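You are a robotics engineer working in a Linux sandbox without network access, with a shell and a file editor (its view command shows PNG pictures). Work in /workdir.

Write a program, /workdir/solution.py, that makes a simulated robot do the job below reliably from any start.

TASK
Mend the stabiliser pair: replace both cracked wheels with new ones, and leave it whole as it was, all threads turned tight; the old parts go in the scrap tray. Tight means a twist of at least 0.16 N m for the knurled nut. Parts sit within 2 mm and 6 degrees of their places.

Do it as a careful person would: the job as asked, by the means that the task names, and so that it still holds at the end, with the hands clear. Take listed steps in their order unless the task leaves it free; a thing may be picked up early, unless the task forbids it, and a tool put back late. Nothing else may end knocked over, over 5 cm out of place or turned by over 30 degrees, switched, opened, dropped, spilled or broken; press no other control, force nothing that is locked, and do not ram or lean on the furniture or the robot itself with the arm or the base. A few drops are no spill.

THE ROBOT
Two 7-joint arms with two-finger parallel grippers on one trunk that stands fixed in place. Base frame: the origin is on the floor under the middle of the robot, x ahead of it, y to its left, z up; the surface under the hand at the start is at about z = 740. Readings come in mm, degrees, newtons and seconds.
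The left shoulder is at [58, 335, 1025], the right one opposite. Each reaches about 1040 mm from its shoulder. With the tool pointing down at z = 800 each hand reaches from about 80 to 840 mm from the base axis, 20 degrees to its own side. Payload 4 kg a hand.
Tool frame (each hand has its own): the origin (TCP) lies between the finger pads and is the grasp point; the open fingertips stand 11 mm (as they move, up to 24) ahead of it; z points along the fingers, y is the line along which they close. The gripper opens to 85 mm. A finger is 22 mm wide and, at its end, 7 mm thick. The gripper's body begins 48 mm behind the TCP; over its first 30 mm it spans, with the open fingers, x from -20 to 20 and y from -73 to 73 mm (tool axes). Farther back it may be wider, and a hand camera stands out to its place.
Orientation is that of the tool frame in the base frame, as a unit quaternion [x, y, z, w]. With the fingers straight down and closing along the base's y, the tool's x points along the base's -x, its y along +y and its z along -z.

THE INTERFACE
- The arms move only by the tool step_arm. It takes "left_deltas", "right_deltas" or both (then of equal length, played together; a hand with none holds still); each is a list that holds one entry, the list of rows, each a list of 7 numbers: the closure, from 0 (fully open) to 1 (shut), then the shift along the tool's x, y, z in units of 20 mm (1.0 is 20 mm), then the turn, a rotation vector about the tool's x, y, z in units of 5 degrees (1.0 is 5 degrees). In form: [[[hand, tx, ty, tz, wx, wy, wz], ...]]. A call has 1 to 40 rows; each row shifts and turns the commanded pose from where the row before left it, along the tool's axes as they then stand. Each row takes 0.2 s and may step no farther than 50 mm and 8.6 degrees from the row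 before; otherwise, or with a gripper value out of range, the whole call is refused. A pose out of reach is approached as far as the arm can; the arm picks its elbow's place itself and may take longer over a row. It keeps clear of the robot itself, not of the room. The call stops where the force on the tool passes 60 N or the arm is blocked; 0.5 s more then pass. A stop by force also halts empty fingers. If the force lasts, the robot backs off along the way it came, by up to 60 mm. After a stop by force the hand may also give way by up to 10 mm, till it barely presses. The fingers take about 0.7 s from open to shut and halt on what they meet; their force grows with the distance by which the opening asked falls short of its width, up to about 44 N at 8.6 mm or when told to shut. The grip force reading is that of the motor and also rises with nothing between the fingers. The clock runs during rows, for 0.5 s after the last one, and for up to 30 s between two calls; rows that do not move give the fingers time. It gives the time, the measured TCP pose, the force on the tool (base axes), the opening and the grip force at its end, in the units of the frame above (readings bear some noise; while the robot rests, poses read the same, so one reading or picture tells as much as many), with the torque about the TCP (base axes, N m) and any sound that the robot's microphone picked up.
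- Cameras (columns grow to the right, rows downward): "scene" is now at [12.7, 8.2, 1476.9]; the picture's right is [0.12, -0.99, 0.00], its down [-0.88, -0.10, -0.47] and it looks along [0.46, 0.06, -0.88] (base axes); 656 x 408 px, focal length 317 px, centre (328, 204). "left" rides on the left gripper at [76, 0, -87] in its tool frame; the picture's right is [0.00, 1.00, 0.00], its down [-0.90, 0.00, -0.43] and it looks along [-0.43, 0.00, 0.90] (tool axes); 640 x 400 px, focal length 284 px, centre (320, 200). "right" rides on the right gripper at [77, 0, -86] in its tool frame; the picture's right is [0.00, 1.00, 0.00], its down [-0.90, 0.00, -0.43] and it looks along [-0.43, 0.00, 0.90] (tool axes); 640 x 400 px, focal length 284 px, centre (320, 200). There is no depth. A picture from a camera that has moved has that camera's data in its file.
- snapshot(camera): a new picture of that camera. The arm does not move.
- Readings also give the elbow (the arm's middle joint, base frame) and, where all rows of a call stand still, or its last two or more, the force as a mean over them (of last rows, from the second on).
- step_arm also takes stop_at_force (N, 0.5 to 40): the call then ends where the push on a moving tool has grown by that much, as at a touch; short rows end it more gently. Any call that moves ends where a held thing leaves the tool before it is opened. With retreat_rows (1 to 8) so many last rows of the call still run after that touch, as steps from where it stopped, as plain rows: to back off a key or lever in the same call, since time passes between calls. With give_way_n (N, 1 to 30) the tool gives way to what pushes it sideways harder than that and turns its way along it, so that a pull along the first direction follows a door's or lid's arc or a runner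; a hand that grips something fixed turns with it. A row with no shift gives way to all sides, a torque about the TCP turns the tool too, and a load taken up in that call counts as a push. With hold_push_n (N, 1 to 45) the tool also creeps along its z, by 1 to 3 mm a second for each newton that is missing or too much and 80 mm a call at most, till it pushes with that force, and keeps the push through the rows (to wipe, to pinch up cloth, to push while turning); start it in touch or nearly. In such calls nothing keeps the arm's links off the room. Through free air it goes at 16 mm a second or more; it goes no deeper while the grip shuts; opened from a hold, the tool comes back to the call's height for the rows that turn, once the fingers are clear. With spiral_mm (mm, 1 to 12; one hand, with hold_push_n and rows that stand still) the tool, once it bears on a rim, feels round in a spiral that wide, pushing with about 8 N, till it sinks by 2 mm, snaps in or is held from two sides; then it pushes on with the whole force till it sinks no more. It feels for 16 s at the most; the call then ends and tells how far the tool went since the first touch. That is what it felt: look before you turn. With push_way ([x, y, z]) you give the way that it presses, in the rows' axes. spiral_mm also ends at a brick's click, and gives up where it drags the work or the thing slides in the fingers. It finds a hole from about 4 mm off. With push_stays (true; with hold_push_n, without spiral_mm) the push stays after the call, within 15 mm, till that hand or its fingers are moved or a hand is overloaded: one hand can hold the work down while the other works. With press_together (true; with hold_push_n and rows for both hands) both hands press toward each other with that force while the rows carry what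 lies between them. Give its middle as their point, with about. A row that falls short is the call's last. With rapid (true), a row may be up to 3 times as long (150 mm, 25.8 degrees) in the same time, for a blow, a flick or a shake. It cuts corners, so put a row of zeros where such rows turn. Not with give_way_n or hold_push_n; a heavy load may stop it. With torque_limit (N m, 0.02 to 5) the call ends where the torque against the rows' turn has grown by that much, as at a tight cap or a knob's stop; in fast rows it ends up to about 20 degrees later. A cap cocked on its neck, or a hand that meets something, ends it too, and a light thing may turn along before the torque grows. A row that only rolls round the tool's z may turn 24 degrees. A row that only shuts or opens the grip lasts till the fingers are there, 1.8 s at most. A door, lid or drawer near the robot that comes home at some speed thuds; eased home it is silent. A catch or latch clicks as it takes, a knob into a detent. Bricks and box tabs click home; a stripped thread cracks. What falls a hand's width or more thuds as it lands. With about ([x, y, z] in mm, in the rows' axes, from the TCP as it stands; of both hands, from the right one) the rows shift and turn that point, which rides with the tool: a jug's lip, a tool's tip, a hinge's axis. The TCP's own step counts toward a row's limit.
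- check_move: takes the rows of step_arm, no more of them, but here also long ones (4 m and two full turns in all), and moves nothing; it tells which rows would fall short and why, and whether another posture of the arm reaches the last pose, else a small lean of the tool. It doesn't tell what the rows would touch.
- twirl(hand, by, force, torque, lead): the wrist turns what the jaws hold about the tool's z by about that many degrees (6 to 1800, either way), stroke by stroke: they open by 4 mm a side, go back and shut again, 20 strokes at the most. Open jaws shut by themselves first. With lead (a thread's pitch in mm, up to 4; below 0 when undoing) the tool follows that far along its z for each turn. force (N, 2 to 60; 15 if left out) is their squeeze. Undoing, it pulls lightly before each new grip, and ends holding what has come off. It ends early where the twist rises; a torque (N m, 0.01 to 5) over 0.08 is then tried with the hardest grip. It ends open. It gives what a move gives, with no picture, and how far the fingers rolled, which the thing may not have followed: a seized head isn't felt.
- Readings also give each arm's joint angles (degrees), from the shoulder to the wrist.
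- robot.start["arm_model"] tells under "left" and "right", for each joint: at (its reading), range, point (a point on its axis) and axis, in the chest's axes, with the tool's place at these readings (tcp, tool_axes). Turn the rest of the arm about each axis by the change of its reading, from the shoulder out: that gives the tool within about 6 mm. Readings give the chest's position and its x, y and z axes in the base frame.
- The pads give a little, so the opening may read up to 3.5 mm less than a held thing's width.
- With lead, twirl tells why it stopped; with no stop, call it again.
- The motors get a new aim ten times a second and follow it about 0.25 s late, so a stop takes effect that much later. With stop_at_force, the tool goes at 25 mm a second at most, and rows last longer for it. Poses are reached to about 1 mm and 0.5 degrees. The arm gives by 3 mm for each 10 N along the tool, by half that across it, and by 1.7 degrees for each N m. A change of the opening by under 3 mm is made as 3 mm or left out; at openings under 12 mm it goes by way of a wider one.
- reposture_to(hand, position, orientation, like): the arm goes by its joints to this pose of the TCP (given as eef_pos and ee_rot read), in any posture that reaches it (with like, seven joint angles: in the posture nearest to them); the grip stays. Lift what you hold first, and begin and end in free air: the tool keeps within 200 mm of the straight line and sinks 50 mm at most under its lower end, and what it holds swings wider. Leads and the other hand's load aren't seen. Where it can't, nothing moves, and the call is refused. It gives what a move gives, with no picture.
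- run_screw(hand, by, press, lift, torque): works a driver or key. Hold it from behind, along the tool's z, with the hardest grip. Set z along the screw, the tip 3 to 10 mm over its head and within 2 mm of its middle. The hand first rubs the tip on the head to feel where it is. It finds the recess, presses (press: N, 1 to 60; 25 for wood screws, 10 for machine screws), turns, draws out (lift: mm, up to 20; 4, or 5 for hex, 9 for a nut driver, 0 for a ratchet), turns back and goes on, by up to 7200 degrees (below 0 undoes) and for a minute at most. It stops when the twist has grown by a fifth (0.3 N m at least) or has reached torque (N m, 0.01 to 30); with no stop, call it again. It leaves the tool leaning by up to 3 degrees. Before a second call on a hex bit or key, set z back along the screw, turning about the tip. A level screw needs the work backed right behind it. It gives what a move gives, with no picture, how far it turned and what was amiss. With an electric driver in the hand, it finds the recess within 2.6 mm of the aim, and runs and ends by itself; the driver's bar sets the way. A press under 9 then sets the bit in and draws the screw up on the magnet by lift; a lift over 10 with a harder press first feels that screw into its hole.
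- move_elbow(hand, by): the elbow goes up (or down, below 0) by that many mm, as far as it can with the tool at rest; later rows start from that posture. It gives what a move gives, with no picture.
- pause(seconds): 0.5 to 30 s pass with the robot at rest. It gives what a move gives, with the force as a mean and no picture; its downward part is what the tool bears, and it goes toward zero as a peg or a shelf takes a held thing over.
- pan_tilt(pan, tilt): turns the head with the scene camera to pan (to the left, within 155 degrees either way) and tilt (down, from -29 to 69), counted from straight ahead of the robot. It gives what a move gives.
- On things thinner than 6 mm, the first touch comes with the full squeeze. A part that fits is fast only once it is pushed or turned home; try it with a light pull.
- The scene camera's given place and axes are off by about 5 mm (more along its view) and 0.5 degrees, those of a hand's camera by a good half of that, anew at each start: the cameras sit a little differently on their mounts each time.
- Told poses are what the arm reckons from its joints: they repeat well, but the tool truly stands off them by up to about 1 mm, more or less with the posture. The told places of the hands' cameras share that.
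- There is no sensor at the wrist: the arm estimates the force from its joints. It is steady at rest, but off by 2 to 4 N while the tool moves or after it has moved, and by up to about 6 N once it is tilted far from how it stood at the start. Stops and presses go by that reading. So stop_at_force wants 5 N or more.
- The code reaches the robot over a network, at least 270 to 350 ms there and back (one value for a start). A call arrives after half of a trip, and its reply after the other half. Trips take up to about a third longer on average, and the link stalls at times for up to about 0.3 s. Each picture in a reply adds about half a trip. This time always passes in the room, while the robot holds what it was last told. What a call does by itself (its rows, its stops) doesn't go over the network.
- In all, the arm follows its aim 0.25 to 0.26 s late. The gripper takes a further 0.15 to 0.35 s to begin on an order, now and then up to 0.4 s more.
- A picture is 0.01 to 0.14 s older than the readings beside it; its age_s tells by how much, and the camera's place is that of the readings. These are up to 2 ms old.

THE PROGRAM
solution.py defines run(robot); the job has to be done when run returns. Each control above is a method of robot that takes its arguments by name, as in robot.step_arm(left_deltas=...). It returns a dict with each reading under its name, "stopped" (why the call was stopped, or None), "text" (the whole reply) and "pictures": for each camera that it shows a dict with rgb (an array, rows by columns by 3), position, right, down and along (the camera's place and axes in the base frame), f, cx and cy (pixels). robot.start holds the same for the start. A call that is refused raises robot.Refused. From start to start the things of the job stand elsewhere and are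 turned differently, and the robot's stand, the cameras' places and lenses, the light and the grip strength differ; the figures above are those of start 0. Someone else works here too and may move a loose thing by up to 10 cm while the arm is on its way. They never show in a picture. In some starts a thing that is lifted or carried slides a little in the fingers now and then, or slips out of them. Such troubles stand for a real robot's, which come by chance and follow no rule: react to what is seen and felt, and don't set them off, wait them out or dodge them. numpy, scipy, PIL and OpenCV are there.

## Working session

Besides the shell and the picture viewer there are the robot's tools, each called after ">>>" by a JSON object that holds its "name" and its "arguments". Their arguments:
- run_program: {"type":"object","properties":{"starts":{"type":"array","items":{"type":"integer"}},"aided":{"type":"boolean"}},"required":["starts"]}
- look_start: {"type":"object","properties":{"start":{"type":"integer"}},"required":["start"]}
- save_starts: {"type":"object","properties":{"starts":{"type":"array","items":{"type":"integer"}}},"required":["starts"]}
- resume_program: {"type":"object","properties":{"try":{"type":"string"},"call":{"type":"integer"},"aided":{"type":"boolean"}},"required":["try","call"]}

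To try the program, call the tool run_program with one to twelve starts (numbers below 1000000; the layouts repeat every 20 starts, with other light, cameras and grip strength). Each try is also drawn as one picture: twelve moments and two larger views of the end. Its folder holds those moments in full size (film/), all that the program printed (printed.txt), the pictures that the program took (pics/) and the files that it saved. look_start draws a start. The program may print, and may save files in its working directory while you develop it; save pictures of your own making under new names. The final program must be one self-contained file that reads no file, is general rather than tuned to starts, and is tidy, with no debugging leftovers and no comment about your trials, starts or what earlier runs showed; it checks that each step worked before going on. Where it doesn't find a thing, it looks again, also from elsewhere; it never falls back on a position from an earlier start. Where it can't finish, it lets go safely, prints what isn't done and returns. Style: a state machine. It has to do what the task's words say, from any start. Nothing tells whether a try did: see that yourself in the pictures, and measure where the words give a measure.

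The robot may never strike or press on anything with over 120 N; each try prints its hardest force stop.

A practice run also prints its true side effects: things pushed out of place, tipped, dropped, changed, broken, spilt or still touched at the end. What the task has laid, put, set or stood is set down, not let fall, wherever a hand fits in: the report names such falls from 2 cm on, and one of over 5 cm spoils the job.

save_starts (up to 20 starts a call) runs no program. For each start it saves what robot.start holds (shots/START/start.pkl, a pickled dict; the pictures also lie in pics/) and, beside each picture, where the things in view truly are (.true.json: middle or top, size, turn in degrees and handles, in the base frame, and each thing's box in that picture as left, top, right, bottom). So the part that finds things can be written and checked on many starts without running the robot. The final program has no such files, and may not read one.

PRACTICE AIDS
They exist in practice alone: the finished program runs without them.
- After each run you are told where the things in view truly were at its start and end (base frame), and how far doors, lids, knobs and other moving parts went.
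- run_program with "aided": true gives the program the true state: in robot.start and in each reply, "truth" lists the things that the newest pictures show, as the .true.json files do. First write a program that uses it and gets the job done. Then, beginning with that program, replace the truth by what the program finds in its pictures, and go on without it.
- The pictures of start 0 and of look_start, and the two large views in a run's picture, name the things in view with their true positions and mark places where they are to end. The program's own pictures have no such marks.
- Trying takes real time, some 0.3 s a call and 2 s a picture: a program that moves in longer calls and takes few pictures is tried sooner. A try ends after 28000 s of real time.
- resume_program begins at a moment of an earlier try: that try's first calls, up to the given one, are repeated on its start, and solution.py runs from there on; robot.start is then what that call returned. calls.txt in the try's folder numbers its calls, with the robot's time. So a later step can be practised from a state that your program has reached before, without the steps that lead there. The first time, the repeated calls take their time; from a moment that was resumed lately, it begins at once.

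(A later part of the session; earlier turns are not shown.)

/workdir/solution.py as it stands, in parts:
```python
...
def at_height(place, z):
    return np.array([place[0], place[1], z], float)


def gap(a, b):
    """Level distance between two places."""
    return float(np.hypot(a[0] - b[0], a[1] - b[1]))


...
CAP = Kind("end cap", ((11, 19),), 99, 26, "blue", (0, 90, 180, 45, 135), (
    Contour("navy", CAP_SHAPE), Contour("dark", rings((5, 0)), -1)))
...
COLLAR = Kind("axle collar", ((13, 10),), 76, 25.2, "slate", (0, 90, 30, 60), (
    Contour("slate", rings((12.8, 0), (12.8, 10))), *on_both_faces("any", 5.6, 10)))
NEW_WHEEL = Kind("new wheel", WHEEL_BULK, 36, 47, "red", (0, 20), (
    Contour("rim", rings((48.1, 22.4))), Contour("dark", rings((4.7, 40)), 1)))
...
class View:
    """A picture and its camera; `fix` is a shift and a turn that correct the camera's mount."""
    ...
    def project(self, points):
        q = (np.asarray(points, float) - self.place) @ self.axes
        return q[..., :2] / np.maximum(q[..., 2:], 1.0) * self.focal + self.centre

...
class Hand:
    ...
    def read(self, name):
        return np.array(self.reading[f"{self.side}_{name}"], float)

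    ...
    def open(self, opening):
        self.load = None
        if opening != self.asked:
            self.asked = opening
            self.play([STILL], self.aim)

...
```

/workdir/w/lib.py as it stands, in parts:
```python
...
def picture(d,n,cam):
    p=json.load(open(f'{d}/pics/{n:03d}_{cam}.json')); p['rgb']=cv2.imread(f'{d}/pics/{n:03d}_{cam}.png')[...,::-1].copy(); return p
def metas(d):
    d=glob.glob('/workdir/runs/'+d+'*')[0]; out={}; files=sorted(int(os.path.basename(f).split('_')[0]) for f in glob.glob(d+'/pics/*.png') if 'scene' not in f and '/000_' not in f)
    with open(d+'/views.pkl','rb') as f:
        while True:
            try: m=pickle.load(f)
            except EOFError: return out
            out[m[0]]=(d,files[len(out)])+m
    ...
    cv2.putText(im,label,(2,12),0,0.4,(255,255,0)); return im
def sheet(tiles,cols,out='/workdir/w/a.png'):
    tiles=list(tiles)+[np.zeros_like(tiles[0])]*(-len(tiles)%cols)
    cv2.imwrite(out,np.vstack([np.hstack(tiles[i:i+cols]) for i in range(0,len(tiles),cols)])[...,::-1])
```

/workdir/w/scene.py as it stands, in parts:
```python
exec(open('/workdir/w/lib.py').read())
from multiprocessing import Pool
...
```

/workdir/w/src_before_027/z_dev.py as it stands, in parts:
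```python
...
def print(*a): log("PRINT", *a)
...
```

```bash
cd /workdir && cat > w/t.py <<'EOF'
exec(open('/workdir/w/lib.py').read())
tiles=[]
for d in sorted(glob.glob('/workdir/runs/037_start*')):
    im=cv2.imread(sorted(glob.glob(d+'/film/*.png'))[-1])[...,::-1]; im=cv2.resize(im,(400,250)).copy(); cv2.putText(im,d[-3:],(3,14),0,0.5,(255,255,0)); tiles.append(im)
sheet(tiles,3,'/workdir/w/a.png')
# around each miss: the last picture before the search's three, and where the part is found after
tiles=[]
for s,kind in ((400,NEW_WHEEL),(404,CAP),(410,COLLAR),(412,CAP),(416,COLLAR),(417,CAP)):
    d=f'/workdir/runs/037_start{s}'; fs=sorted((int(os.path.basename(f).split('_')[0]),os.path.basename(f)[:-4].split('_')[1]) for f in glob.glob(d+'/pics/*.png') if 'scene' not in f and '/000_' not in f)[12:]
    vs=[View(picture(d,n,c)) for n,c in fs]; tcp=[v.place+v.axes@np.array([0,106,46.0]) for v in vs]
    hits=[i for i in range(1,len(vs)-3) if fs[i][1]==fs[i+1][1]==fs[i+2][1] and max(gap(tcp[i],tcp[i+k]) for k in (1,2))<25 and min(gap(vs[i].place,vs[i+k].place) for k in (1,2))>90]
    i=hits[-1]; print(s,kind.name,[fs[k][0] for k in hits],'looked at',tcp[i-1].round(),'gripped next at',tcp[i+3].round(),'apart',round(gap(tcp[i-1],tcp[i+3])))
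    for k,lab in ((i-1,'before miss'),(i,'after miss')):
        im=cv2.resize(vs[k].rgb,(320,200)).copy(); u=vs[k].project(at_height(tcp[i-1],750))/2; cv2.circle(im,tuple(u.astype(int)),14,(0,255,0),1); cv2.putText(im,f'{s} {lab}',(3,14),0,0.45,(255,255,0)); tiles.append(im)
sheet(tiles,4,'/workdir/w/b.png')
EOF
python w/t.py; cmp solution.py runs/037_start421/solution.py && echo same-file
```

```text
same-file
Traceback (most recent call last):
  File "/workdir/w/t.py", line 12, in <module>
    i=hits[-1]; print(s,kind.name,[fs[k][0] for k in hits],'looked at',tcp[i-1].round(),'gripped next at',tcp[i+3].round(),'apart',round(gap(tcp[i-1],tcp[i+3])))
      ~~~~^^^^
IndexError: list index out of range
```

View /workdir/w/a.png

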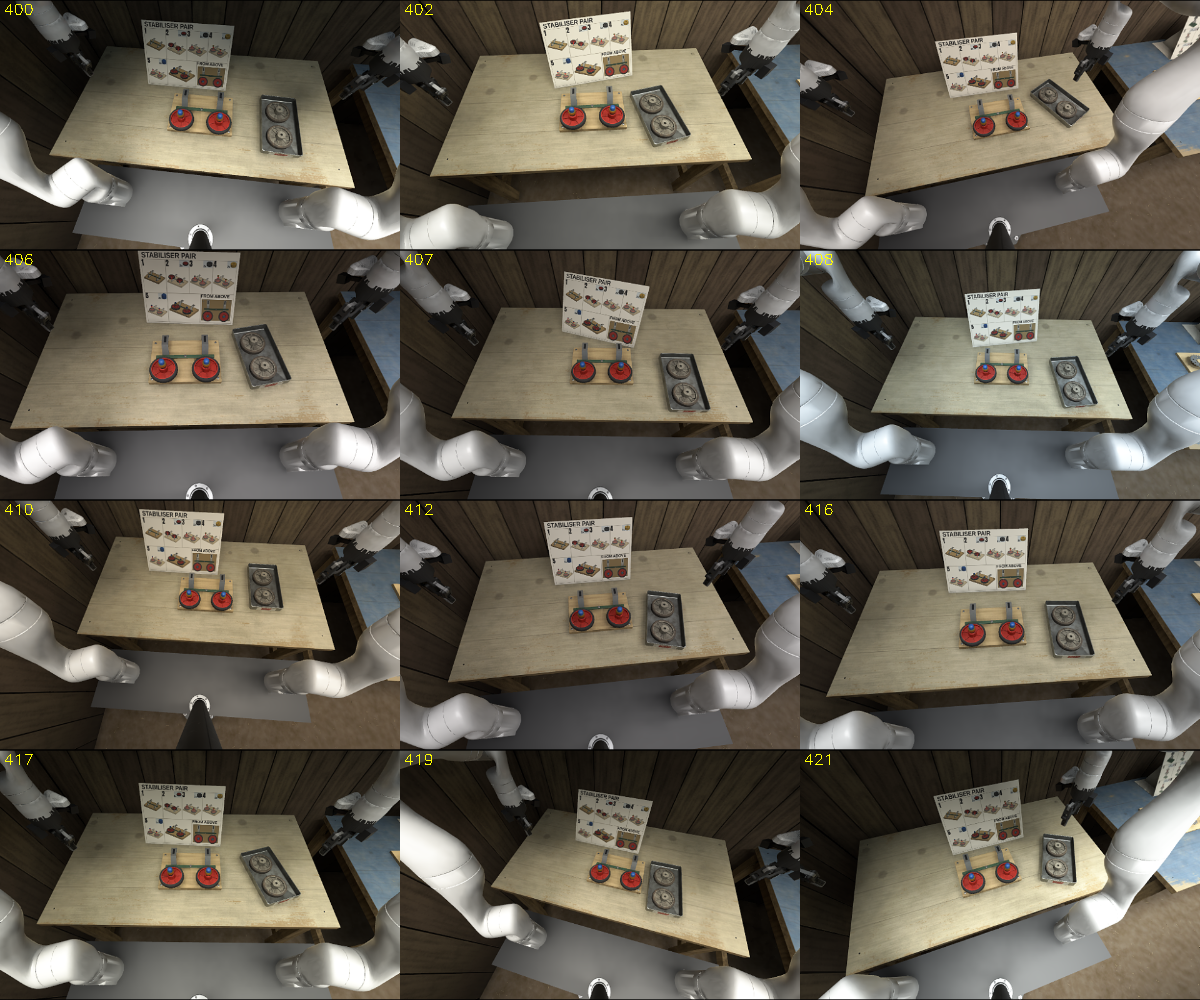

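View /workdir/w/b.png

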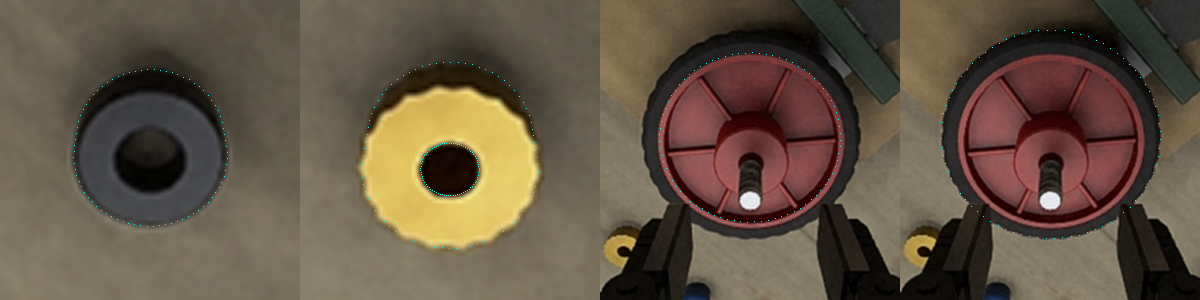

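```bash
cd /workdir && rm w/b.png && sed -i 's/np.array(\[0,106,46.0\])/np.array([0,31,111.0])/' w/t.py && python w/t.py
```

```text
400 new wheel [345, 349, 365, 392] looked at [395. -36. 884.] gripped next at [297. 305. 843.] apart 355
404 end cap [343, 368, 715] looked at [ 395. -302.  825.] gripped next at [ 311. -261.  827.] apart 93
410 axle collar [347, 349, 373, 375, 429] looked at [505. 198. 825.] gripped next at [479. 270. 825.] apart 77
412 end cap [188, 209, 250, 405, 434, 436, 799] looked at [ 325. -128.  825.] gripped next at [348. -36. 824.] apart 95
416 axle collar [347, 374, 430] looked at [387. 200. 825.] gripped next at [443. 252. 826.] apart 77
417 end cap [343, 345, 370, 372, 747] looked at [445. 241. 824.] gripped next at [540. 235. 825.] apart 95
```

View /workdir/w/b.png

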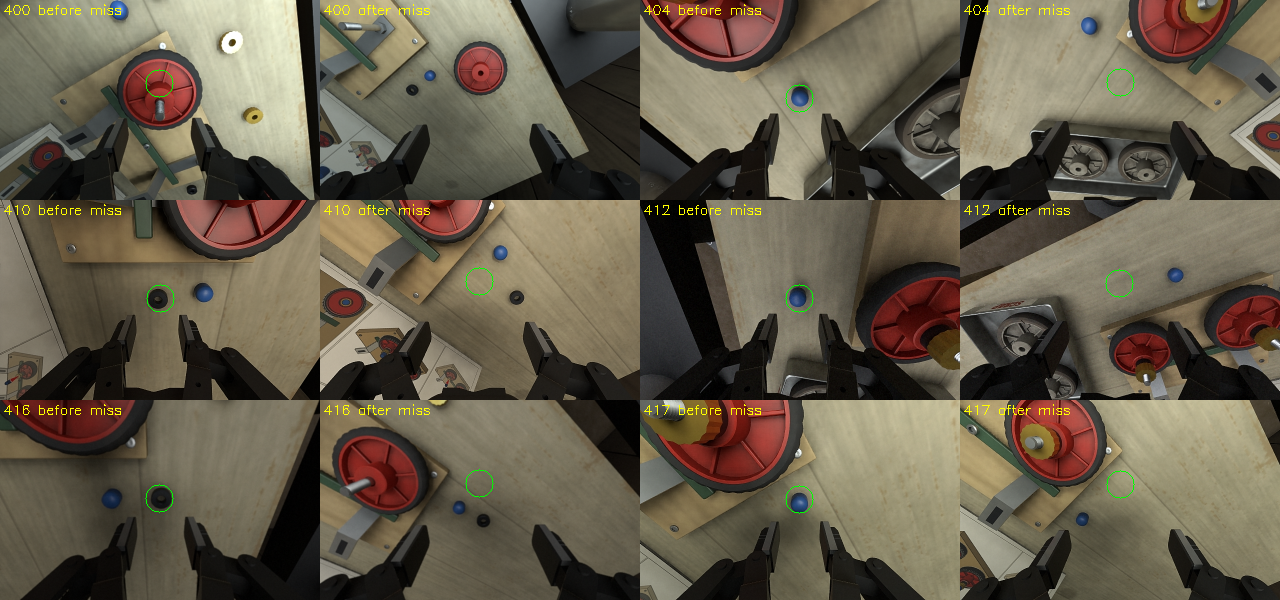

